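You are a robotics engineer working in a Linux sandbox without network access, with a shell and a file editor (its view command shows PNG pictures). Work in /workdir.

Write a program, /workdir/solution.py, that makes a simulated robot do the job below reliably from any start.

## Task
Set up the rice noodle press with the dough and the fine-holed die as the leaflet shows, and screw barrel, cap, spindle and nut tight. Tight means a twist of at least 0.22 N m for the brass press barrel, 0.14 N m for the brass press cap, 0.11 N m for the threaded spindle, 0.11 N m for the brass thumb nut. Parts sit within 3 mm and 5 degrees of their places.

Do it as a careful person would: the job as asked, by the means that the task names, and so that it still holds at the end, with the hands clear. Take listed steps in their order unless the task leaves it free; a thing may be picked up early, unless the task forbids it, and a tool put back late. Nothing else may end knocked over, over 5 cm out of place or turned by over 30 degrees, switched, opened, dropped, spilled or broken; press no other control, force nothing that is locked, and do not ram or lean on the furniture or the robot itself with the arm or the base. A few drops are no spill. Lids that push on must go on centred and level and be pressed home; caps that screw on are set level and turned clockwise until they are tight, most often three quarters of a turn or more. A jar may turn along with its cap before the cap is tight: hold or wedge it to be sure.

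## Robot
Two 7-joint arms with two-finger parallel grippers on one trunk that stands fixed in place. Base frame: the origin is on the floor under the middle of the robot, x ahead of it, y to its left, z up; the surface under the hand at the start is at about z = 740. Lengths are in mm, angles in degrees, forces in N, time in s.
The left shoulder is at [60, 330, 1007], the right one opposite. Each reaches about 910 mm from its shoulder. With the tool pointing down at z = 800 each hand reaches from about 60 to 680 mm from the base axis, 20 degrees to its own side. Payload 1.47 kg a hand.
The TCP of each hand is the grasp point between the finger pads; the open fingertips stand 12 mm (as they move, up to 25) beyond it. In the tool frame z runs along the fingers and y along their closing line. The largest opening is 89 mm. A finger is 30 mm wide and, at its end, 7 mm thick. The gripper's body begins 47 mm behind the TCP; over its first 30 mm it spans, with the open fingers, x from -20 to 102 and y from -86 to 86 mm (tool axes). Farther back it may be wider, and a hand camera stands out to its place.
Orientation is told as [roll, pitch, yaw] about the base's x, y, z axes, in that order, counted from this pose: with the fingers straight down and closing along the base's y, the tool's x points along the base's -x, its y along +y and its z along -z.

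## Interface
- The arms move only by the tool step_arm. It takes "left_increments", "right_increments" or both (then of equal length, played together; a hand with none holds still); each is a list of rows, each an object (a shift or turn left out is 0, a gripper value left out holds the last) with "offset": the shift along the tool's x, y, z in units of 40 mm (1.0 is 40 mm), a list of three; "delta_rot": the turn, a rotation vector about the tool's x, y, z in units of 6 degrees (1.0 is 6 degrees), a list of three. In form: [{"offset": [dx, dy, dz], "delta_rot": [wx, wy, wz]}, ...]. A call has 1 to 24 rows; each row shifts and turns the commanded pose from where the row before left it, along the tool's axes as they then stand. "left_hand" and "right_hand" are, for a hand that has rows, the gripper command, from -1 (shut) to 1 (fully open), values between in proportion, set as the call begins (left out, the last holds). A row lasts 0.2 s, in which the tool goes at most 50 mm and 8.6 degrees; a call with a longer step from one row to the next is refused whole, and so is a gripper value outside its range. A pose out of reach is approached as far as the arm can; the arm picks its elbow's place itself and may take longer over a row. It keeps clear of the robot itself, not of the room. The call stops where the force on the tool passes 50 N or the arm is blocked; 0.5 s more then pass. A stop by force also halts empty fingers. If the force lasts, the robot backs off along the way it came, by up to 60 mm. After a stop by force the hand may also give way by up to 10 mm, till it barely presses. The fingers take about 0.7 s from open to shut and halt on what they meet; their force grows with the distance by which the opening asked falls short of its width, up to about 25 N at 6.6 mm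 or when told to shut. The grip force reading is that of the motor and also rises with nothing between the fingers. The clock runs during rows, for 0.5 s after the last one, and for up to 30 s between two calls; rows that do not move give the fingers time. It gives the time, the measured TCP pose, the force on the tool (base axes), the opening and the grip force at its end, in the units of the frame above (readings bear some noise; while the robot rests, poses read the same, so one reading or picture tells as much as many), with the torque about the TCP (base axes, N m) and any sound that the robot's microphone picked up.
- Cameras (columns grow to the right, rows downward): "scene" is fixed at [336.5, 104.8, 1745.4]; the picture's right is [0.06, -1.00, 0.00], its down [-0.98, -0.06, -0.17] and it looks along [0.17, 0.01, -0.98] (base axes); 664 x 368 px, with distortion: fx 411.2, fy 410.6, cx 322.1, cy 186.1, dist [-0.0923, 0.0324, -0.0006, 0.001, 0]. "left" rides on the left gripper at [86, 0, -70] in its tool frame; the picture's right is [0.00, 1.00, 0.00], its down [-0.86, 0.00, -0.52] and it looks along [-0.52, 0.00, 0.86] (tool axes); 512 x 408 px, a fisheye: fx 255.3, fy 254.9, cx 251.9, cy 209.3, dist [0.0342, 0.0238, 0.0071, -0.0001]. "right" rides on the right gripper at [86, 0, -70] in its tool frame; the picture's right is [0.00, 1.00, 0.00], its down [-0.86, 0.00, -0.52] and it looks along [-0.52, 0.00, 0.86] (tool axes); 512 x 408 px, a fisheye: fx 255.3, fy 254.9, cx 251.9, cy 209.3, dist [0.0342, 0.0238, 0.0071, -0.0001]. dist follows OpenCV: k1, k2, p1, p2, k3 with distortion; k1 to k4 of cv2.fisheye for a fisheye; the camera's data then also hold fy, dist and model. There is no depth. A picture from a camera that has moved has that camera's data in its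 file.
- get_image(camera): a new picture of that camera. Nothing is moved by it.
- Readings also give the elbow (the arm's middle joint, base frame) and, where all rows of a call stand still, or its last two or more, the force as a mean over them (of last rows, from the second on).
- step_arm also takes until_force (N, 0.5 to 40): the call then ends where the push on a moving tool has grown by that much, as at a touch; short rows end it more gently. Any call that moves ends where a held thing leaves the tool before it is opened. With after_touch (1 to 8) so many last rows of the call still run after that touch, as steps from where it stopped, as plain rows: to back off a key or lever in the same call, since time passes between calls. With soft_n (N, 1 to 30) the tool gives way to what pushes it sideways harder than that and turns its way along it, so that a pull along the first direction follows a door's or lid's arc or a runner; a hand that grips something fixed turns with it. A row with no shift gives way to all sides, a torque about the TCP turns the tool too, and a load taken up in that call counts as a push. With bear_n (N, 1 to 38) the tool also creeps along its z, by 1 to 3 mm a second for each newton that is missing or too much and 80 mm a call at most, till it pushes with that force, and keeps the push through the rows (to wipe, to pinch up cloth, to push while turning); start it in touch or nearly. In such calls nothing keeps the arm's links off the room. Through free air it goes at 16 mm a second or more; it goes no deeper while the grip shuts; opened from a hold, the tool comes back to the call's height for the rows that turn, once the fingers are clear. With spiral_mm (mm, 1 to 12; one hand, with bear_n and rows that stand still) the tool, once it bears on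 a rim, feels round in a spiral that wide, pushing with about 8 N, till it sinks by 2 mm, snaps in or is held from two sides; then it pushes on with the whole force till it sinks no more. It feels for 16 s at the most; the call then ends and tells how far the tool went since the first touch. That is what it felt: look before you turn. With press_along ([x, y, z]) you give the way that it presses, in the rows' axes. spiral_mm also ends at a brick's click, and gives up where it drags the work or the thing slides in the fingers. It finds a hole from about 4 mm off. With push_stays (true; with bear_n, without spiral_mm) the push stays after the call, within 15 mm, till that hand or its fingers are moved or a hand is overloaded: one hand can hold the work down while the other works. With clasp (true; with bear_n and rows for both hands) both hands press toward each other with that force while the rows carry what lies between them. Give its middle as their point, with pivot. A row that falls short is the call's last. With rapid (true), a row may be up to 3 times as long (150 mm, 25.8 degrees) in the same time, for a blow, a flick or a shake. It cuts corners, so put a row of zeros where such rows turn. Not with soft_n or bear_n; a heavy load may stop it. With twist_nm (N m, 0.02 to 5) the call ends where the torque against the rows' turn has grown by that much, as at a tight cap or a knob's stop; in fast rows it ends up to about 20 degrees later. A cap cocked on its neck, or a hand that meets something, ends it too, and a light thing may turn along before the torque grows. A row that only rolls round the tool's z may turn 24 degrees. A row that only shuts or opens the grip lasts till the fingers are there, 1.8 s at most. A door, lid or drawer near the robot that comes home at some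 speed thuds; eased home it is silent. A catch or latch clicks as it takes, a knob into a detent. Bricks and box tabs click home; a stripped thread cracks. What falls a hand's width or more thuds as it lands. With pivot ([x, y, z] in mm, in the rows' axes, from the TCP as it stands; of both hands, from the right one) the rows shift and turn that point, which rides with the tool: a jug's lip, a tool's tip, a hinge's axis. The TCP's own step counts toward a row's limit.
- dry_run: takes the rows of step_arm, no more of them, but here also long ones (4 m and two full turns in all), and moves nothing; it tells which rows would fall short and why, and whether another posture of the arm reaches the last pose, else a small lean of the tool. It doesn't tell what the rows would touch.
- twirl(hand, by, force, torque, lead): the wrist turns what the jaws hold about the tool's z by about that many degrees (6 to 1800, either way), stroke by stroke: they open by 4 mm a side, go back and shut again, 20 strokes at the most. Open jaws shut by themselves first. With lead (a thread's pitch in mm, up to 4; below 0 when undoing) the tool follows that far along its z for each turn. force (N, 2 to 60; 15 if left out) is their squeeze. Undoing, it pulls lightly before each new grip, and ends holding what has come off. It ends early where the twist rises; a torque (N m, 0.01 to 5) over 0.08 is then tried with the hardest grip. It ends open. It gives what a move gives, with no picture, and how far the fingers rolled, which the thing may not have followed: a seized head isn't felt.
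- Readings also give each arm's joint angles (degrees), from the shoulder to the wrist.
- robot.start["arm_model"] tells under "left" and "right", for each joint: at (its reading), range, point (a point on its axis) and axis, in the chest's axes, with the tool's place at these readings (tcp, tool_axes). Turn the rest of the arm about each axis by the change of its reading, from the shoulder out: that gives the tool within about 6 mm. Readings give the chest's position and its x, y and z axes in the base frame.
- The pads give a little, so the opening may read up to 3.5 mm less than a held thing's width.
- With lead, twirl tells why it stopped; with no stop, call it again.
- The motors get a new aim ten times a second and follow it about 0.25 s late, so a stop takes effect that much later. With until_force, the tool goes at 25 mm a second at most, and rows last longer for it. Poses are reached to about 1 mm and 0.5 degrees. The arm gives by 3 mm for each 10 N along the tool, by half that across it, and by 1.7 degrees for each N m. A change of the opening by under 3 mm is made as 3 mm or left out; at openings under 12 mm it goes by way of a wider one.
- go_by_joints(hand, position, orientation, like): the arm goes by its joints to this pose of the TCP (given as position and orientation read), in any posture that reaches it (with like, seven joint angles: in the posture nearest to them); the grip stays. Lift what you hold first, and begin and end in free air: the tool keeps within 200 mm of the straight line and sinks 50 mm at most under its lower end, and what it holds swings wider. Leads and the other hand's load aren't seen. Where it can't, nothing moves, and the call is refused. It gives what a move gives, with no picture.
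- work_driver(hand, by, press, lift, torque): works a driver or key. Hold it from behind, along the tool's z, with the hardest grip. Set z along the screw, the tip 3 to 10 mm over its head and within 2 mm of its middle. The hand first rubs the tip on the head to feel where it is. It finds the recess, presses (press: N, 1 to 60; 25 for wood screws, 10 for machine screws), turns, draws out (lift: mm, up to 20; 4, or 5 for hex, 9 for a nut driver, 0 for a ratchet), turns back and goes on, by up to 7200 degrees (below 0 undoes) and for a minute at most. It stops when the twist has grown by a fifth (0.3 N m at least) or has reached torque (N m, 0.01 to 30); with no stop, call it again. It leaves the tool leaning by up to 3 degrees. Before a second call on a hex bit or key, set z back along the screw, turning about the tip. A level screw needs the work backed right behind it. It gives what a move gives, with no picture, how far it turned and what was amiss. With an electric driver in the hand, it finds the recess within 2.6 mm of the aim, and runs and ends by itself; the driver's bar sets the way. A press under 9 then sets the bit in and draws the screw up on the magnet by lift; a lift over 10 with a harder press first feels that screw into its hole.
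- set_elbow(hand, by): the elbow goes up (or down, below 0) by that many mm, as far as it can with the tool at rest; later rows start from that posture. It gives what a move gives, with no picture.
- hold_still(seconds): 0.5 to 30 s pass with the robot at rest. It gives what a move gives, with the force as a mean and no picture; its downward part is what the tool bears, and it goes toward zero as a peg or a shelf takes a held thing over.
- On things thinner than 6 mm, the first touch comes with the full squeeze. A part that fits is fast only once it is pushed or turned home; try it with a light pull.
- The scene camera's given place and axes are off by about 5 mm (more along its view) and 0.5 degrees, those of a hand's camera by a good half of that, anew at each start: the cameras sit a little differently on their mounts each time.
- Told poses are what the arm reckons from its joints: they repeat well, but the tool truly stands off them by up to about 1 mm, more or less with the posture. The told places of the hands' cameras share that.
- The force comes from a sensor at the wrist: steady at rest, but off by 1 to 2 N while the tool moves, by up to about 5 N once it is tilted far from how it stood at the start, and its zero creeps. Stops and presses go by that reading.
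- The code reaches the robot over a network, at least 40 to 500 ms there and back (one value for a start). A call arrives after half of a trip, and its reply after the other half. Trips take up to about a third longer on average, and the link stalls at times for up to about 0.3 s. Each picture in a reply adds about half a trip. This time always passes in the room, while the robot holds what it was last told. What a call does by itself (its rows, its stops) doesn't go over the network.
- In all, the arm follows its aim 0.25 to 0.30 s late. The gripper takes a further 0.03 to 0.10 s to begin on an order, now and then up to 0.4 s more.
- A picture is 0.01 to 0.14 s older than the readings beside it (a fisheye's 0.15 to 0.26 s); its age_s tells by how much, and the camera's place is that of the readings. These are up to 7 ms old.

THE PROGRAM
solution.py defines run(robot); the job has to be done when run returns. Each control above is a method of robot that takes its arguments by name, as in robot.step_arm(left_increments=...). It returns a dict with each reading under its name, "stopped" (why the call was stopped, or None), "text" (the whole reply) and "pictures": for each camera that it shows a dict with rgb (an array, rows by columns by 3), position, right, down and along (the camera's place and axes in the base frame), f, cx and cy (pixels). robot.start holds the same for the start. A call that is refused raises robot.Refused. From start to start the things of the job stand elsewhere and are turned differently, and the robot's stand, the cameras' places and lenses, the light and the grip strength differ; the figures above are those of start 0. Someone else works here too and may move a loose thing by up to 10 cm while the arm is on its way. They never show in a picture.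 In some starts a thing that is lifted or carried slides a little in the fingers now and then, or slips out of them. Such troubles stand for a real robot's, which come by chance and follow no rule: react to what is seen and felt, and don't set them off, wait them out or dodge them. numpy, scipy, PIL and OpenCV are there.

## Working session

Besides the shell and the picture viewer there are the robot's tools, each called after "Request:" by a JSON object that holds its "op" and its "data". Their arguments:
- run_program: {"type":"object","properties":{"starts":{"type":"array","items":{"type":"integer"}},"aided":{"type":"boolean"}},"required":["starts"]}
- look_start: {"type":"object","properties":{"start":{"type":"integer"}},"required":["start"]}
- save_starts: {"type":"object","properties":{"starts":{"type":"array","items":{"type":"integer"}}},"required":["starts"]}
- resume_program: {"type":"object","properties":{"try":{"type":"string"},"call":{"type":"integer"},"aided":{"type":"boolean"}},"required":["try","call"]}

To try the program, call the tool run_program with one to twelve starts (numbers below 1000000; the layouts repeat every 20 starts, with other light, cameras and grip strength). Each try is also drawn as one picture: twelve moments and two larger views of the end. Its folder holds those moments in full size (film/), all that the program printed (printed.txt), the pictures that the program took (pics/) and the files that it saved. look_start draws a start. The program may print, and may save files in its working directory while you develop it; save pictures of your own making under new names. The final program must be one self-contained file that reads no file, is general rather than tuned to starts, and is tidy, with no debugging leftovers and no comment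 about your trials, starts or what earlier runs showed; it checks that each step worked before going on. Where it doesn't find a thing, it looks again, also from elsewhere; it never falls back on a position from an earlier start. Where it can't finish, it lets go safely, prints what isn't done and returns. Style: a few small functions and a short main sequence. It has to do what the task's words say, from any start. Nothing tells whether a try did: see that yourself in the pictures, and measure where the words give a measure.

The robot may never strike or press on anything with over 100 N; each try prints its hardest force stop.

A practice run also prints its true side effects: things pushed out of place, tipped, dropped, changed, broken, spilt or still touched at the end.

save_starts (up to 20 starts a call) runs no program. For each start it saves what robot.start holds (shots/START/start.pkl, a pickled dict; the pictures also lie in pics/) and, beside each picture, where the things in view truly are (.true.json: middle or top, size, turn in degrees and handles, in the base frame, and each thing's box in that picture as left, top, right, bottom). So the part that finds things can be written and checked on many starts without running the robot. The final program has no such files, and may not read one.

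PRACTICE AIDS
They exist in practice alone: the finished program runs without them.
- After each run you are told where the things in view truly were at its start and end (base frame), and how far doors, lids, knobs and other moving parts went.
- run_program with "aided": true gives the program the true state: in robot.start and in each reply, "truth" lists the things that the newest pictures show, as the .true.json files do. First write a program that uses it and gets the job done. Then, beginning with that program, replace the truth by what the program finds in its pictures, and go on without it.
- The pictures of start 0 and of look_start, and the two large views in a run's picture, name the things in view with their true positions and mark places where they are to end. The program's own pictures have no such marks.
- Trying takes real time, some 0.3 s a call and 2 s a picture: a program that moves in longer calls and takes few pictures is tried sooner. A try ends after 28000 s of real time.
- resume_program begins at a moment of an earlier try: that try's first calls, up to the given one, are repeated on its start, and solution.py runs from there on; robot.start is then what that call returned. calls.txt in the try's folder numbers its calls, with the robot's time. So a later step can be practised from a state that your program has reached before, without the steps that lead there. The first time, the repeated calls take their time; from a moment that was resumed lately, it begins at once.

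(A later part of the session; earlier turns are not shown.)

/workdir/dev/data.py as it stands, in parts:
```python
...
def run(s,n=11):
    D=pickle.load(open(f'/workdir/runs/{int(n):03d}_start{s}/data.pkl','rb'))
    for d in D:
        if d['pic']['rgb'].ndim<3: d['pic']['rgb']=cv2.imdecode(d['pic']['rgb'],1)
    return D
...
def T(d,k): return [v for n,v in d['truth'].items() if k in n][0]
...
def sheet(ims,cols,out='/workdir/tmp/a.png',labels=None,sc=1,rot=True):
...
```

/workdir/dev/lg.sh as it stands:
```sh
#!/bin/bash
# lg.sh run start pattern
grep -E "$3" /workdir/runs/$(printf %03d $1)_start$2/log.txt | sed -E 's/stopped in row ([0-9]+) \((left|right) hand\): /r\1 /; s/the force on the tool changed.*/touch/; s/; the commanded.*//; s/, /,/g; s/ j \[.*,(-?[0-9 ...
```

```bash
cd /workdir; dev/lg.sh 12 10 "crank:(set_in|slip|line_up>settle)" 190| grep -v "square>settle\|square>move" | head -70
```

```text
399 648.4 crank:line_up>settle>move r [625.6,-17.4,1035.9] [0.2,-0.2,2.5] F [-0.6,0.6,-0.2] T [-0.07,-0.05,-0.01] w 24.0 27.7 j7 -150
400 649.5 crank:line_up>settle r [625.4,-16.9,1034.6] [-0.3,0.2,2.5] F [-0.5,0.7,-0.8] T [-0.09,-0.04,0.0] w 24.0 27.9 j7 -150
401 650.7 crank:line_up>settle r [625.2,-16.6,1035.9] [0.2,0.0,2.5] F [-0.6,0.6,-0.7] T [-0.08,-0.04,-0.01] w 24.0 27.9 j7 -150
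402 651.9 crank:line_up>settle r [625.2,-16.6,1035.7] [0.2,0.0,2.5] F [-0.6,0.7,-0.7] T [-0.09,-0.04,0.0] w 24.0 28.1 j7 -150
403 653.1 crank:line_up>settle r [625.2,-16.6,1035.8] [0.2,0.0,2.5] F [-0.7,0.6,-0.7] T [-0.08,-0.05,0.0] w 24.0 27.3 j7 -150
404 654.3 crank:line_up>settle r [625.8,-18.1,1035.4] [-0.3,0.3,2.5] F [-0.4,0.6,-0.7] T [-0.08,-0.02,0.0] w 24.0 27.8 j7 -150
405 656.9 crank:set_in>lower>move r [626.5,-17.4,1020.8] [-0.1,0.1,2.5] F [1.0,1.5,0.3] T [-0.04,-0.05,0.01] w 24.0 27.4 j7 -149 !! r8 touch
406 662.5 crank:slip_on_square r [627.0,-17.4,1020.7] [0.0,-0.3,-34.0] F [2.5,-0.5,3.7] T [-0.1,-0.14,0.0] w 24.0 28.0 j7 -114
407 668.1 crank:slip_on_square r [626.4,-17.2,1019.6] [0.0,-0.2,-69.8] F [-1.8,-2.2,2.9] T [-0.11,0.0,-0.02] w 24.0 27.7 j7 -80
408 670.9 crank:slip_on_square r [626.8,-16.5,1013.7] [-0.1,-0.3,-83.1] F [-0.3,-0.2,0.0] T [-0.05,-0.07,0.01] w 24.0 27.9 j7 -67 !! r11 the torque grew by the amount asked
409 671.9 crank:slip_on_square>twist_up>roll r [626.8,-16.5,1013.7] [-0.1,-0.5,-84.3] F [-0.3,0.0,-1.9] T [-0.13,-0.09,0.18] w 24.0 27.4 j7 -66
410 672.9 crank:slip_on_square>roll r [626.8,-16.8,1014.9] [-0.1,-0.5,-77.2] F [-1.4,0.0,-0.3] T [-0.15,-0.08,-0.19] w 24.0 28.0 j7 -73
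411 674.2 crank:slip_on_square>lower>move r [626.7,-16.8,1014.9] [-0.1,-0.5,-77.0] F [-0.6,0.6,0.5] T [-0.12,-0.1,-0.17] w 24.0 27.7 j7 -73 !! r3 touch
417 683.4 crank:slip_on_square>lower>move r [627.2,-16.9,1021.2] [0.0,-0.5,2.6] F [0.7,1.5,-0.1] T [-0.07,-0.08,0.0] w 24.0 28.1 j7 -149 !! r4 touch
418 689.0 crank:slip_on_square r [627.0,-17.3,1020.9] [-0.4,-0.6,-33.6] F [0.8,-0.7,2.4] T [-0.1,-0.11,-0.01] w 24.0 27.8 j7 -114
419 694.2 crank:slip_on_square r [626.1,-17.0,1014.1] [0.2,0.2,-63.0] F [-1.3,1.6,0.5] T [-0.04,-0.11,0.05] w 24.0 27.8 j7 -86 !! r21 the torque grew by the amount asked
420 695.2 crank:slip_on_square>twist_up>roll r [626.0,-17.0,1014.0] [0.2,0.2,-64.4] F [-1.0,1.1,0.2] T [-0.06,-0.11,0.07] w 24.0 27.3 j7 -85
421 696.2 crank:slip_on_square>twist_up>roll r [626.0,-17.0,1014.0] [0.2,0.2,-65.7] F [-0.8,0.7,0.1] T [-0.08,-0.1,0.08] w 24.0 27.3 j7 -83
422 697.2 crank:slip_on_square>twist_up>roll r [626.0,-16.9,1014.0] [0.2,0.2,-67.2] F [-0.7,0.4,-0.2] T [-0.07,-0.11,0.09] w 24.0 28.2 j7 -82
423 698.2 crank:slip_on_square>twist_up>roll r [626.0,-16.9,1014.0] [0.3,0.1,-68.9] F [-0.8,0.4,0.1] T [-0.1,-0.13,0.1] w 24.0 27.7 j7 -80
424 699.3 crank:slip_on_square>twist_up>roll r [626.0,-16.9,1014.0] [0.3,0.1,-70.3] F [-0.8,0.1,0.1] T [-0.06,-0.14,0.11] w 24.0 27.8 j7 -79
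425 700.3 crank:slip_on_square>twist_up>roll r [626.0,-16.9,1014.0] [0.3,0.0,-71.7] F [-0.8,0.6,-0.1] T [-0.13,-0.14,0.12] w 24.0 28.4 j7 -78
426 701.3 crank:slip_on_square>twist_up>roll r [626.1,-16.9,1014.0] [0.0,0.2,-73.5] F [-0.5,0.8,-0.3] T [-0.14,-0.1,0.14] w 24.0 28.0 j7 -76
427 702.3 crank:slip_on_square>twist_up>roll r [626.1,-16.9,1014.1] [0.0,0.1,-74.7] F [-0.7,0.6,0.0] T [-0.09,-0.13,0.14] w 24.0 28.0 j7 -75
428 703.3 crank:slip_on_square>twist_up>roll r [626.1,-16.8,1014.1] [0.0,0.0,-76.3] F [-0.7,0.9,0.1] T [-0.12,-0.12,0.15] w 24.0 27.9 j7 -73
429 704.4 crank:slip_on_square>twist_up>roll r [626.0,-16.8,1014.1] [0.1,-0.1,-77.9] F [-0.9,1.1,0.0] T [-0.16,-0.14,0.16] w 24.0 27.7 j7 -72
430 705.3 crank:slip_on_square>twist_up>roll r [626.1,-17.0,1014.1] [0.0,0.3,-79.5] F [0.0,1.2,-0.6] T [-0.16,-0.18,0.19] w 24.0 26.9 j7 -70
431 706.4 crank:slip_on_square>roll r [626.1,-16.9,1013.9] [0.0,0.2,-71.7] F [-0.6,0.7,0.4] T [-0.15,-0.1,-0.16] w 24.0 27.9 j7 -78
432 707.9 crank:slip_on_square>lower>move r [626.1,-16.9,1013.9] [0.0,0.3,-71.7] F [-0.5,0.7,0.5] T [-0.12,-0.12,-0.13] w 24.0 28.1 j7 -78 !! r3 touch
439 718.1 crank:slip_on_square>lower>move r [627.0,-16.5,1021.3] [-0.2,-0.7,2.9] F [-0.9,0.7,0.2] T [-0.08,-0.08,0.0] w 24.0 27.4 j7 -149 !! r4 touch
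440 723.7 crank:slip_on_square r [626.7,-16.4,1015.3] [0.1,-0.4,-33.1] F [-1.6,0.3,-1.4] T [-0.03,-0.06,0.0] w 24.0 27.5 j7 -114
441 730.1 crank:slip_on_square r [626.6,-16.8,1013.4] [0.6,-0.4,-65.4] F [-1.3,1.4,1.0] T [-0.03,-0.07,0.0] w 24.0 27.7 j7 -83 !! r23 the torque grew by the amount asked
442 731.2 crank:slip_on_square>twist_up>roll r [626.6,-16.7,1013.4] [0.6,-0.4,-66.9] F [-0.8,0.8,0.1] T [-0.07,-0.11,0.09] w 24.0 27.9 j7 -81
443 732.2 crank:slip_on_square>twist_up>roll r [626.6,-16.7,1013.4] [0.6,-0.5,-68.4] F [-0.9,0.9,0.0] T [-0.11,-0.13,0.1] w 24.0 28.1 j7 -80
444 733.1 crank:slip_on_square>twist_up>roll r [626.6,-16.7,1013.4] [0.7,-0.5,-69.8] F [-0.8,0.6,-0.2] T [-0.08,-0.11,0.1] w 24.0 27.9 j7 -79
445 734.1 crank:slip_on_square>twist_up>roll r [626.6,-16.7,1013.4] [0.7,-0.6,-71.2] F [-1.0,0.8,-0.3] T [-0.12,-0.14,0.11] w 24.0 28.4 j7 -77
446 735.1 crank:slip_on_square>twist_up>roll r [626.5,-16.6,1013.4] [0.7,-0.7,-72.6] F [-0.9,0.7,-0.1] T [-0.12,-0.13,0.13] w 24.0 27.5 j7 -76
447 736.1 crank:slip_on_square>twist_up>roll r [626.5,-16.8,1013.4] [0.9,-0.4,-74.5] F [-0.6,0.8,0.2] T [-0.16,-0.11,0.15] w 24.0 28.0 j7 -74
448 737.2 crank:slip_on_square>twist_up>roll r [626.6,-16.8,1013.4] [0.6,-0.3,-75.9] F [-0.6,0.5,-0.4] T [-0.13,-0.12,0.16] w 24.0 27.9 j7 -73
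449 738.2 crank:slip_on_square>twist_up>roll r [626.6,-16.8,1013.4] [0.6,-0.4,-77.5] F [-0.6,0.5,-0.2] T [-0.16,-0.15,0.16] w 24.0 27.8 j7 -71
450 739.2 crank:slip_on_square>twist_up>roll r [626.6,-16.7,1013.4] [0.7,-0.5,-78.7] F [-0.6,0.7,-0.2] T [-0.19,-0.16,0.17] w 24.0 27.9 j7 -70
451 740.3 crank:slip_on_square>twist_up>roll r [626.5,-16.8,1013.4] [1.0,-0.3,-80.4] F [-0.6,0.4,0.5] T [-0.18,-0.14,0.19] w 24.0 27.9 j7 -68
452 741.5 crank:slip_on_square>roll r [626.4,-16.9,1013.4] [0.8,-0.2,-73.2] F [-1.0,1.3,-0.1] T [-0.12,-0.11,-0.16] w 24.0 27.8 j7 -75
453 742.8 crank:slip_on_square>lower>move r [626.4,-16.8,1013.4] [0.7,-0.4,-72.8] F [-0.9,1.1,0.3] T [-0.14,-0.13,-0.15] w 24.0 27.7 j7 -76 !! r2 touch
456 748.5 crank:slip_on_square>lower>move r [627.3,-16.7,1021.4] [-0.1,-0.7,2.7] F [-0.5,0.1,0.1] T [-0.09,-0.06,0.0] w 24.0 27.9 j7 -148 !! r4 touch
457 754.1 crank:slip_on_square r [626.3,-16.1,1017.9] [-0.1,-1.0,-33.0] F [-1.4,-2.6,0.4] T [-0.12,-0.05,-0.01] w 24.0 28.2 j7 -114
458 760.3 crank:slip_on_square r [626.7,-16.6,1013.4] [0.3,-0.6,-64.0] F [-0.8,0.4,0.9] T [-0.09,-0.12,0.06] w 24.0 27.5 j7 -84 !! r22 the torque grew by the amount asked
459 761.3 crank:slip_on_square>twist_up>roll r [626.7,-16.6,1013.5] [0.3,-0.6,-65.4] F [-0.7,0.4,0.2] T [-0.09,-0.12,0.07] w 24.0 28.3 j7 -82
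460 762.3 crank:slip_on_square>twist_up>roll r [626.7,-16.6,1013.5] [0.3,-0.6,-66.8] F [-0.5,0.4,0.2] T [-0.08,-0.09,0.09] w 24.0 28.0 j7 -81
461 763.3 crank:slip_on_square>twist_up>roll r [626.7,-16.6,1013.4] [0.3,-0.7,-68.3] F [-0.8,0.4,0.0] T [-0.06,-0.12,0.1] w 24.0 28.0 j7 -80
462 764.3 crank:slip_on_square>twist_up>roll r [626.7,-16.6,1013.4] [0.4,-0.8,-70.0] F [-1.0,0.5,-0.3] T [-0.08,-0.14,0.11] w 24.0 27.4 j7 -78
463 765.3 crank:slip_on_square>twist_up>roll r [626.7,-16.6,1013.4] [0.4,-0.8,-71.3] F [-0.8,0.6,-0.4] T [-0.09,-0.12,0.11] w 24.0 27.5 j7 -77
464 766.3 crank:slip_on_square>twist_up>roll r [626.8,-16.8,1013.4] [0.3,-0.4,-73.1] F [-0.6,0.4,0.1] T [-0.12,-0.14,0.14] w 24.0 27.5 j7 -75
465 767.3 crank:slip_on_square>twist_up>roll r [626.7,-16.8,1013.4] [0.4,-0.5,-74.4] F [-0.6,0.5,-0.2] T [-0.11,-0.15,0.14] w 24.0 28.3 j7 -74
466 768.3 crank:slip_on_square>twist_up>roll r [626.7,-16.7,1013.4] [0.4,-0.7,-75.8] F [-0.8,0.6,-0.2] T [-0.13,-0.14,0.15] w 24.0 27.9 j7 -72
467 769.3 crank:slip_on_square>twist_up>roll r [626.7,-16.6,1013.5] [0.4,-0.8,-77.6] F [-0.7,0.5,0.0] T [-0.12,-0.15,0.16] w 24.0 27.4 j7 -71
468 770.4 crank:slip_on_square>twist_up>roll r [626.7,-16.8,1013.5] [0.4,-0.4,-79.0] F [-0.5,0.9,-0.5] T [-0.11,-0.18,0.19] w 24.0 27.7 j7 -70
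469 771.5 crank:slip_on_square>roll r [626.7,-16.8,1013.4] [0.3,-0.5,-71.6] F [-0.9,0.9,-0.1] T [-0.11,-0.14,-0.16] w 24.0 27.9 j7 -77
470 772.8 crank:slip_on_square>lower>move r [626.6,-16.7,1013.4] [0.3,-0.6,-71.4] F [-0.8,0.9,0.1] T [-0.12,-0.16,-0.13] w 24.0 27.7 j7 -77 !! r2 touch
478 784.4 crank:slip_on_square>lower>move r [627.3,-16.7,1021.3] [-0.3,-0.7,3.1] F [-0.9,0.7,0.3] T [-0.05,-0.1,0.0] w 24.0 28.1 j7 -148 !! r4 touch
TROUBLE crank:slip_on_square the crank does not go over the square
516 859.4 crank:line_up>settle>move r [626.3,-17.2,1035.4] [-0.2,0.0,12.0] F [-0.7,0.2,-0.8] T [-0.04,-0.06,-0.01] w 24.0 28.0 j7 -149
517 860.6 crank:line_up>settle r [626.2,-17.0,1035.6] [-0.2,0.0,12.1] F [-0.8,0.2,-0.7] T [-0.03,-0.08,0.0] w 24.0 27.5 j7 -149
518 861.9 crank:line_up>settle r [625.2,-16.5,1035.4] [-0.2,0.1,11.6] F [-0.8,0.3,-0.7] T [-0.04,-0.08,0.0] w 24.0 28.1 j7 -149
519 863.1 crank:line_up>settle r [626.2,-16.9,1034.9] [-0.2,0.0,11.6] F [-0.7,0.3,-0.7] T [-0.05,-0.06,0.0] w 24.0 27.8 j7 -149
520 864.3 crank:line_up>settle r [626.1,-17.0,1035.5] [0.2,-0.2,11.6] F [-0.7,0.2,-0.6] T [-0.03,-0.05,0.0] w 24.0 28.3 j7 -148
521 866.8 crank:set_in>lower>move r [625.9,-16.3,1022.7] [0.2,-0.2,11.6] F [-0.4,0.2,0.8] T [-0.03,-0.05,0.0] w 24.0 28.5 j7 -148 !! r8 touch
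522 868.2 crank:set_in>lower>move r [625.8,-16.3,1022.7] [0.2,-0.2,11.6] F [-0.4,0.3,1.0] T [-0.03,-0.08,0.0] w 24.0 27.9 j7 -148 !! r3 touch
523 875.2 crank:set_in r [628.0,-15.9,1021.5] [-0.4,-0.2,11.2] F [-0.3,-1.1,0.7] T [-0.09,-0.07,0.0] w 24.0 27.9 j7 -148 !! the right tool went since the first touch: [2.3,0.5,-1.1] !! r3 it
524 876.7 crank:set_in>lower>move r [627.9,-16.1,1021.4] [-0.3,-0.3,11.2] F [0.0,-0.7,0.8] T [-0.07,-0.09,0.0] w 24.0 27.3 j7 -148 !! r3 touch
```

```bash
cd /workdir; dev/lg.sh 12 10 "^(5[6-9][0-9]|6[0-9][0-9]) " 170| grep -v "settle\|>grip\|>look " 
```

```text
562 954.3 crank:set_in>lower>move r [626.7,-16.5,1019.5] [0.3,-0.1,152.3] F [-1.2,0.4,0.2] T [-0.03,-0.03,0.0] w 24.0 28.5 j7 37 !! r8 touch
563 960.7 crank:slip_on_square r [626.5,-16.8,1010.9] [0.1,-0.1,116.4] F [0.1,2.8,3.5] T [-0.05,-0.12,0.04] w 24.0 27.6 j7 71
564 963.5 crank:slip_on_square r [626.5,-16.5,1010.8] [0.1,0.0,106.0] F [-0.2,1.0,1.2] T [-0.02,-0.06,0.02] w 24.0 27.9 j7 81 !! r8 the torque grew by the amount asked
565 964.5 crank:slip_on_square>twist_up>roll r [626.5,-16.5,1010.8] [0.1,0.1,105.0] F [-0.1,0.7,0.4] T [-0.01,-0.04,0.12] w 24.0 28.5 j7 82
566 965.5 crank:slip_on_square>twist_up>roll r [626.5,-16.4,1010.8] [0.1,0.1,103.6] F [-0.1,0.4,0.2] T [-0.01,-0.03,0.12] w 24.0 28.1 j7 84
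567 966.5 crank:slip_on_square>twist_up>roll r [626.5,-16.4,1010.8] [0.1,0.1,102.0] F [-0.3,0.2,0.1] T [0.0,-0.06,0.14] w 24.0 27.3 j7 86
568 967.6 crank:slip_on_square>twist_up>roll r [626.6,-16.4,1010.7] [0.1,0.1,100.3] F [-0.5,0.2,-0.1] T [-0.02,-0.08,0.15] w 24.0 27.8 j7 87
569 968.6 crank:slip_on_square>twist_up>roll r [626.6,-16.4,1010.7] [0.2,0.1,98.7] F [-0.4,0.1,0.0] T [-0.03,-0.04,0.17] w 24.0 28.4 j7 89
570 969.6 crank:slip_on_square>roll r [626.8,-16.5,1010.7] [0.1,0.2,106.3] F [-0.2,0.4,-0.1] T [-0.09,-0.08,0.0] w 24.0 27.7 j7 81
571 970.6 crank:slip_on_square>lower>move r [626.7,-16.5,1010.7] [0.1,0.2,106.3] F [-0.2,0.5,2.2] T [-0.07,-0.07,0.0] w 24.0 28.1 j7 81
572 971.9 crank:grip r [626.6,-16.5,1008.5] [0.1,0.2,106.8] F [-0.6,0.3,0.1] T [-0.04,-0.08,0.01] w 31.2 0.0 j7 80
573 973.2 crank:check_seated>travel>move r [626.7,-16.9,1050.3] [0.1,0.2,106.8] F [-0.4,0.1,-0.1] T [-0.02,-0.05,0.01] w 31.2 0.1 j7 86
574 974.4 crank:check_seated>travel>move r [612.9,-24.1,1085.1] [-0.2,-0.2,106.8] F [-0.2,0.3,-0.4] T [-0.04,0.0,0.0] w 31.2 0.1 j7 86
577 LOOK 62 crank:check_seated ring [626.5 -16.8] -93.0 known [627.3 -16.8 0. ] TRUE [616.0,20.0,1005.0] bottom 230.0 tilt 12 yaw 106.0 rel [-41.1 -15.6 80. ]
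578 982.8 nut:pick>hover>travel>move r [526.6,52.9,1085.4] [-0.1,0.0,-53.4] F [-0.4,0.0,0.0] T [0.01,-0.06,0.01] w 42.8 0.1 j7 -105
579 983.8 nut:pick>hover>travel>move r [523.2,56.3,1085.1] [-0.2,0.1,-45.2] F [-0.4,0.0,0.2] T [0.01,-0.06,0.01] w 42.8 0.1 j7 -113
580 986.6 nut:pick>hover>travel>move r [522.6,55.7,794.2] [0.2,-0.1,-45.2] F [-0.1,0.3,0.4] T [-0.04,-0.01,0.01] w 42.8 0.0 j7 -124
582 LOOK 63 nut:pick>hover ring [626.5 -16.8] -93.0 known [627.3 -16.8 0. ] TRUE [527.0,0.0,747.0] bottom 0.0 tilt 0 yaw -70.0 rel [-42.3 -36.4 47.5]
583 990.4 nut:pick>hover>find_part>fresh_views>look_round>travel>park>move r [523.7,56.5,1084.5] [0.2,-0.2,-45.2] F [-0.4,0.2,-0.1] T [0.01,-0.05,0.01] w 42.8 0.0 j7 -113
584 994.1 nut:pick>hover>find_part>fresh_views>look_round>travel>park>move r [401.6,-450.7,1091.0] [-0.1,0.2,-107.6] F [-0.4,0.2,0.2] T [-0.02,-0.06,0.01] w 42.8 0.0 j7 -
585 999.7 nut:pick>hover>find_part>fresh_views>look_round>travel>move l [555.2,217.0,1085.8] [0.2,-0.3,65.7] F [-0.3,0.3,0.6] T [-0.05,-0.04,-0.01] w 88.8 0.1 j7 -102
586 1001.9 nut:pick>hover>find_part>fresh_views>look_round>travel>move l [600.5,149.6,1083.5] [0.1,0.3,8.1] F [-0.3,-0.1,0.5] T [0.01,-0.04,0.0] w 88.8 0.0 j7 -153
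588 LOOK 64 nut:pick>hover>find_part>fresh_views>look_round ring [626.5 -16.8] -93.0 known [627.3 -16.8 0. ] TRUE [527.0,0.0,747.0] bottom 0.0 tilt 0 yaw -70.0 rel [ 92.4
589 1005.3 nut:pick>hover>find_part>fresh_views>look_round>travel>move l [429.9,150.6,1084.7] [0.0,-0.3,3.5] F [-0.4,0.1,0.3] T [-0.02,-0.07,-0.01] w 88.8 0.2 j7 -152
591 LOOK 65 nut:pick>hover>find_part>fresh_views>look_round ring [626.5 -16.8] -93.0 known [627.3 -16.8 0. ] TRUE [527.0,0.0,747.0] bottom 0.0 tilt 0 yaw -70.0 rel [ -85.
592 1009.6 nut:pick>hover>find_part>fresh_views>look_round>travel>park>move l [399.3,449.6,1090.3] [0.2,0.1,80.7] F [-0.5,0.2,0.4] T [-0.03,-0.06,0.0] w 88.8 0.0 j7 -113
593 1012.5 nut:pick>hover>find_part>fresh_views>look_round>travel>move r [601.6,-150.5,1083.5] [-0.1,-0.1,-30.4] F [-0.6,0.1,0.3] T [0.02,-0.07,0.01] w 88.8 0.1 j7 -114
595 LOOK 66 nut:pick>hover>find_part>fresh_views>look_round ring [626.5 -16.8] -93.0 known [627.3 -16.8 0. ] TRUE [527.0,0.0,747.0] bottom 0.0 tilt 0 yaw -70.0 rel [141.9
596 1015.9 nut:pick>hover>find_part>fresh_views>look_round>travel>move r [429.3,-150.9,1085.8] [-0.1,-0.1,13.1] F [-0.4,0.1,0.3] T [-0.02,-0.04,0.01] w 88.8 0.0 j7 -143
598 LOOK 67 nut:pick>hover>find_part>fresh_views>look_round ring [626.5 -16.8] -93.0 known [627.3 -16.8 0. ] TRUE [527.0,0.0,747.0] bottom 0.0 tilt 0 yaw -70.0 rel [-128.
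599 1019.4 nut:pick>hover>travel>move r [525.7,0.3,1085.2] [0.0,0.1,0.3] F [-0.5,0.1,0.3] T [0.02,-0.07,0.01] w 42.8 0.1 j7 -128
600 1022.0 nut:pick>hover>travel>move r [527.1,-0.6,794.0] [0.0,0.2,-0.2] F [-0.7,0.0,0.3] T [0.04,-0.08,0.01] w 42.8 0.2 j7 -118
602 LOOK 68 nut:pick>hover ring [626.5 -16.8] -93.0 known [627.3 -16.8 0. ] TRUE [527.0,0.0,747.0] bottom 0.0 tilt 0 yaw -70.0 rel [ 0.1 1. 47.3]
604 1026.2 nut:pick>move r [528.0,0.4,770.9] [0.0,0.1,0.2] F [-0.3,-0.2,0.2] T [0.04,-0.03,0.01] w 42.8 0.1 j7 -117
606 LOOK 69 nut:pick ring [626.5 -16.8] -93.0 known [627.3 -16.8 0. ] TRUE [527.0,0.0,747.0] bottom 0.0 tilt 0 yaw -70.0 rel [ 0.7 -0.4 23.9]
609 1032.6 nut:line_up>carry>travel>move r [527.2,-0.3,1095.6] [0.1,-0.1,0.0] F [-0.4,-0.4,-0.5] T [0.06,-0.07,0.01] w 24.4 27.9 j7 -129
610 1034.1 nut:line_up>carry>travel>move r [607.6,-27.1,1096.1] [-0.2,-0.3,21.7] F [-0.4,-0.4,-0.2] T [0.07,-0.05,0.01] w 24.4 28.2 j7 -161
611 1035.7 nut:line_up>carry>travel>move r [627.4,-16.5,1054.6] [0.2,0.0,21.6] F [-0.4,0.0,-0.2] T [0.0,-0.05,0.0] w 24.4 27.9 j7 -161
613 LOOK 70 nut:line_up>look_past ring [626.5 -16.8] -93.0 known [627.3 -16.8 0. ] TRUE [627.0,-17.0,1031.0] bottom 283.0 tilt 0 yaw -48.0 rel [ 0.5 -0.3 23.6]
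615 1040.2 nut:set_in>lower>move r [627.2,-16.6,1031.9] [-0.1,0.0,5.9] F [0.4,0.1,0.8] T [0.02,-0.08,0.02] w 24.4 28.4 j7 -142 !! r5 touch
616 1044.2 nut:screw>roll r [626.3,-16.2,1031.1] [-0.3,-0.2,73.2] F [2.0,1.8,3.5] T [0.07,-0.01,0.03] w 24.4 27.9 j7 138
618 1049.7 nut:screw>roll r [626.4,-16.6,1028.6] [0.1,-0.1,1.5] F [-0.5,-0.1,0.2] T [0.03,-0.06,0.0] w 33.6 0.0 j7 -139
622 1056.8 nut:screw>roll r [626.1,-17.8,1029.7] [-0.1,-0.4,71.5] F [0.5,0.3,3.6] T [-0.06,-0.13,0.02] w 24.8 27.7 j7 138
624 1061.4 nut:screw>roll r [626.0,-17.0,1027.2] [0.3,0.0,-0.7] F [-0.4,-0.1,0.3] T [0.03,-0.05,0.01] w 32.8 0.1 j7 -138
628 1068.5 nut:screw>roll r [626.5,-16.9,1028.3] [-0.2,-0.1,70.6] F [-0.7,-0.6,4.3] T [-0.02,0.03,0.02] w 24.4 28.2 j7 138
630 1072.9 nut:screw>roll r [626.3,-16.3,1025.4] [0.0,-0.3,-1.6] F [-0.2,0.0,0.5] T [0.01,-0.03,0.0] w 33.6 0.1 j7 -139
634 1080.0 nut:screw>roll r [626.3,-17.2,1028.5] [-0.2,-0.1,69.3] F [-2.1,-1.0,3.3] T [0.0,0.08,0.02] w 24.8 27.9 j7 138
636 1084.6 nut:screw>roll r [625.7,-16.9,1026.6] [0.1,0.1,-2.8] F [-0.4,0.0,0.3] T [0.01,-0.06,0.0] w 32.8 0.1 j7 -139
642 1094.5 nut:screw>roll r [625.9,-17.4,1026.6] [-0.3,-0.2,67.8] F [0.8,-0.1,3.4] T [0.05,-0.05,0.02] w 24.8 27.8 j7 138
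644 1099.2 nut:screw>roll r [625.9,-16.7,1024.4] [0.2,-0.1,-4.0] F [-0.9,0.2,0.4] T [-0.01,-0.12,0.0] w 32.8 0.0 j7 -138
650 1108.8 nut:screw>roll r [626.2,-17.0,1025.9] [-0.2,-0.1,75.6] F [-0.6,0.1,3.5] T [0.03,-0.03,0.03] w 24.4 27.4 j7 130
652 1113.5 nut:screw>roll r [626.0,-16.9,1023.0] [0.0,0.0,-4.1] F [-0.7,0.3,-0.2] T [-0.01,-0.09,0.0] w 33.6 0.0 j7 -138
656 1123.7 nut:screw>roll r [626.6,-16.8,1024.6] [0.0,0.0,-145.6] F [0.0,0.5,-0.7] T [-0.03,-0.16,0.03] w 24.8 28.4 j7 -3
657 1130.2 nut:screw>roll r [626.5,-16.8,1024.2] [-0.1,0.0,73.1] F [-2.2,-1.4,-0.2] T [0.0,-0.09,0.0] w 24.8 28.2 j7 132
658 1131.2 nut:screw>roll r [626.5,-16.8,1024.2] [-0.1,0.1,67.1] F [-2.8,-1.0,0.0] T [0.0,-0.11,0.0] w 24.8 28.0 j7 138
660 1136.7 nut:screw>roll r [625.8,-16.5,1025.3] [0.0,0.1,-4.9] F [-0.6,0.1,0.1] T [0.0,-0.08,0.01] w 32.8 0.1 j7 -138
663 1146.5 nut:screw>roll r [626.1,-16.9,1025.1] [0.0,0.0,-146.0] F [-0.8,0.2,0.0] T [0.01,-0.09,0.05] w 24.8 27.6 j7 -3
664 1147.9 nut:screw>roll r [626.0,-16.8,1025.1] [0.0,0.0,-154.4] F [-0.8,0.0,0.0] T [-0.01,-0.12,-0.09] w 24.4 28.2 j7 5 !! r3 the torque grew by the amount asked
665 1148.9 nut:screw>twist_up>roll r [626.0,-16.8,1025.1] [0.0,0.0,-157.1] F [-0.6,-0.3,0.1] T [0.01,-0.11,0.14] w 24.4 27.5 j7 8
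666 1149.8 nut:screw>twist_up>roll r [626.0,-16.8,1025.1] [0.0,0.0,-160.2] F [-0.8,0.3,0.0] T [0.0,-0.11,0.14] w 24.4 27.4 j7 11
667 1150.8 nut:screw>twist_up>roll r [626.0,-16.8,1025.0] [0.0,0.0,-162.9] F [-0.8,0.3,0.1] T [-0.02,-0.08,0.16] w 24.4 28.2 j7 13
668 1151.9 nut:screw>twist_up>roll r [626.0,-16.8,1025.0] [0.0,0.0,-166.0] F [-0.6,0.1,0.1] T [0.03,-0.1,0.15] w 24.4 27.7 j7 16
669 1152.9 nut:screw>twist_up>roll r [625.9,-16.7,1025.0] [0.0,0.0,-169.1] F [-0.7,0.1,0.4] T [-0.03,-0.09,0.15] w 24.4 28.0 j7 19
670 1153.9 nut:screw>twist_up>roll r [625.9,-16.7,1024.9] [0.0,0.0,-172.1] F [-0.7,0.2,0.1] T [0.02,-0.13,0.17] w 24.4 28.1 j7 22
671 1154.9 nut:screw>twist_up>roll r [625.9,-16.7,1024.9] [0.0,0.0,-174.8] F [-0.3,-0.1,0.3] T [0.0,-0.07,0.21] w 24.4 27.6 j7 25
672 1156.1 nut:grip r [625.9,-16.7,1024.9] [0.0,0.0,-175.4] F [-0.6,0.1,0.2] T [0.0,-0.08,0.0] w 31.6 0.2 j7 25
673 1157.4 nut:check_seated>travel>move r [613.7,-24.2,1085.5] [-0.1,0.1,-175.4] F [-1.0,0.3,0.5] T [-0.03,-0.13,0.01] w 31.6 0.1 j7 25
674 1158.6 nut:check_seated>travel>move r [612.9,-23.6,1084.5] [0.0,0.0,-175.4] F [-0.7,0.2,0.1] T [-0.02,-0.1,0.0] w 31.6 0.1 j7 25
677 LOOK 71 nut:check_seated ring [626.5 -16.8] -93.0 known [626.1 -16.9 0. ] TRUE [626.0,-17.0,1002.0] bottom 255.0 tilt 0 yaw -97.0 rel [13.7 -5.5 82.6]
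678 1162.4 :park>move l [399.9,450.8,1090.2] [0.2,0.0,80.6] F [-0.3,-0.1,0.6] T [-0.01,-0.05,-0.01] w 88.8 0.1 j7 -113
679 1165.9 :park>move r [400.5,-450.6,1090.5] [0.2,0.0,136.1] F [-0.5,0.2,0.1] T [-0.03,-0.05,0.0] w 88.8 0.0 j7 31
```

```bash
cd /workdir; python - <<'E'
import sys; sys.path.insert(0,'dev')
from data import *
A=run(10,12);B=run(16,12);C=run(4,12)
print([(i,d['tag']) for i,d in enumerate(B) if 'crank' in d['tag']][:4])
L=[A[25],A[26],A[31],C[24],A[50],A[51],A[61],[d for d in B if 'crank:line' in d['tag']][0],A[62],A[63],A[70],A[71]]
sheet([d['pic']['rgb'] for d in L],4,labels=[d['tag'] for d in L],sc=.9)
print(T(A[62],'spindle')['yaw'],T(A[62],'crank')['yaw'])
E
```

```text
[(44, 'crank:pick>hover'), (45, 'crank:pick'), (46, 'crank:line_up>look_past'), (47, 'crank:look_round')]
106.0 106.0
```

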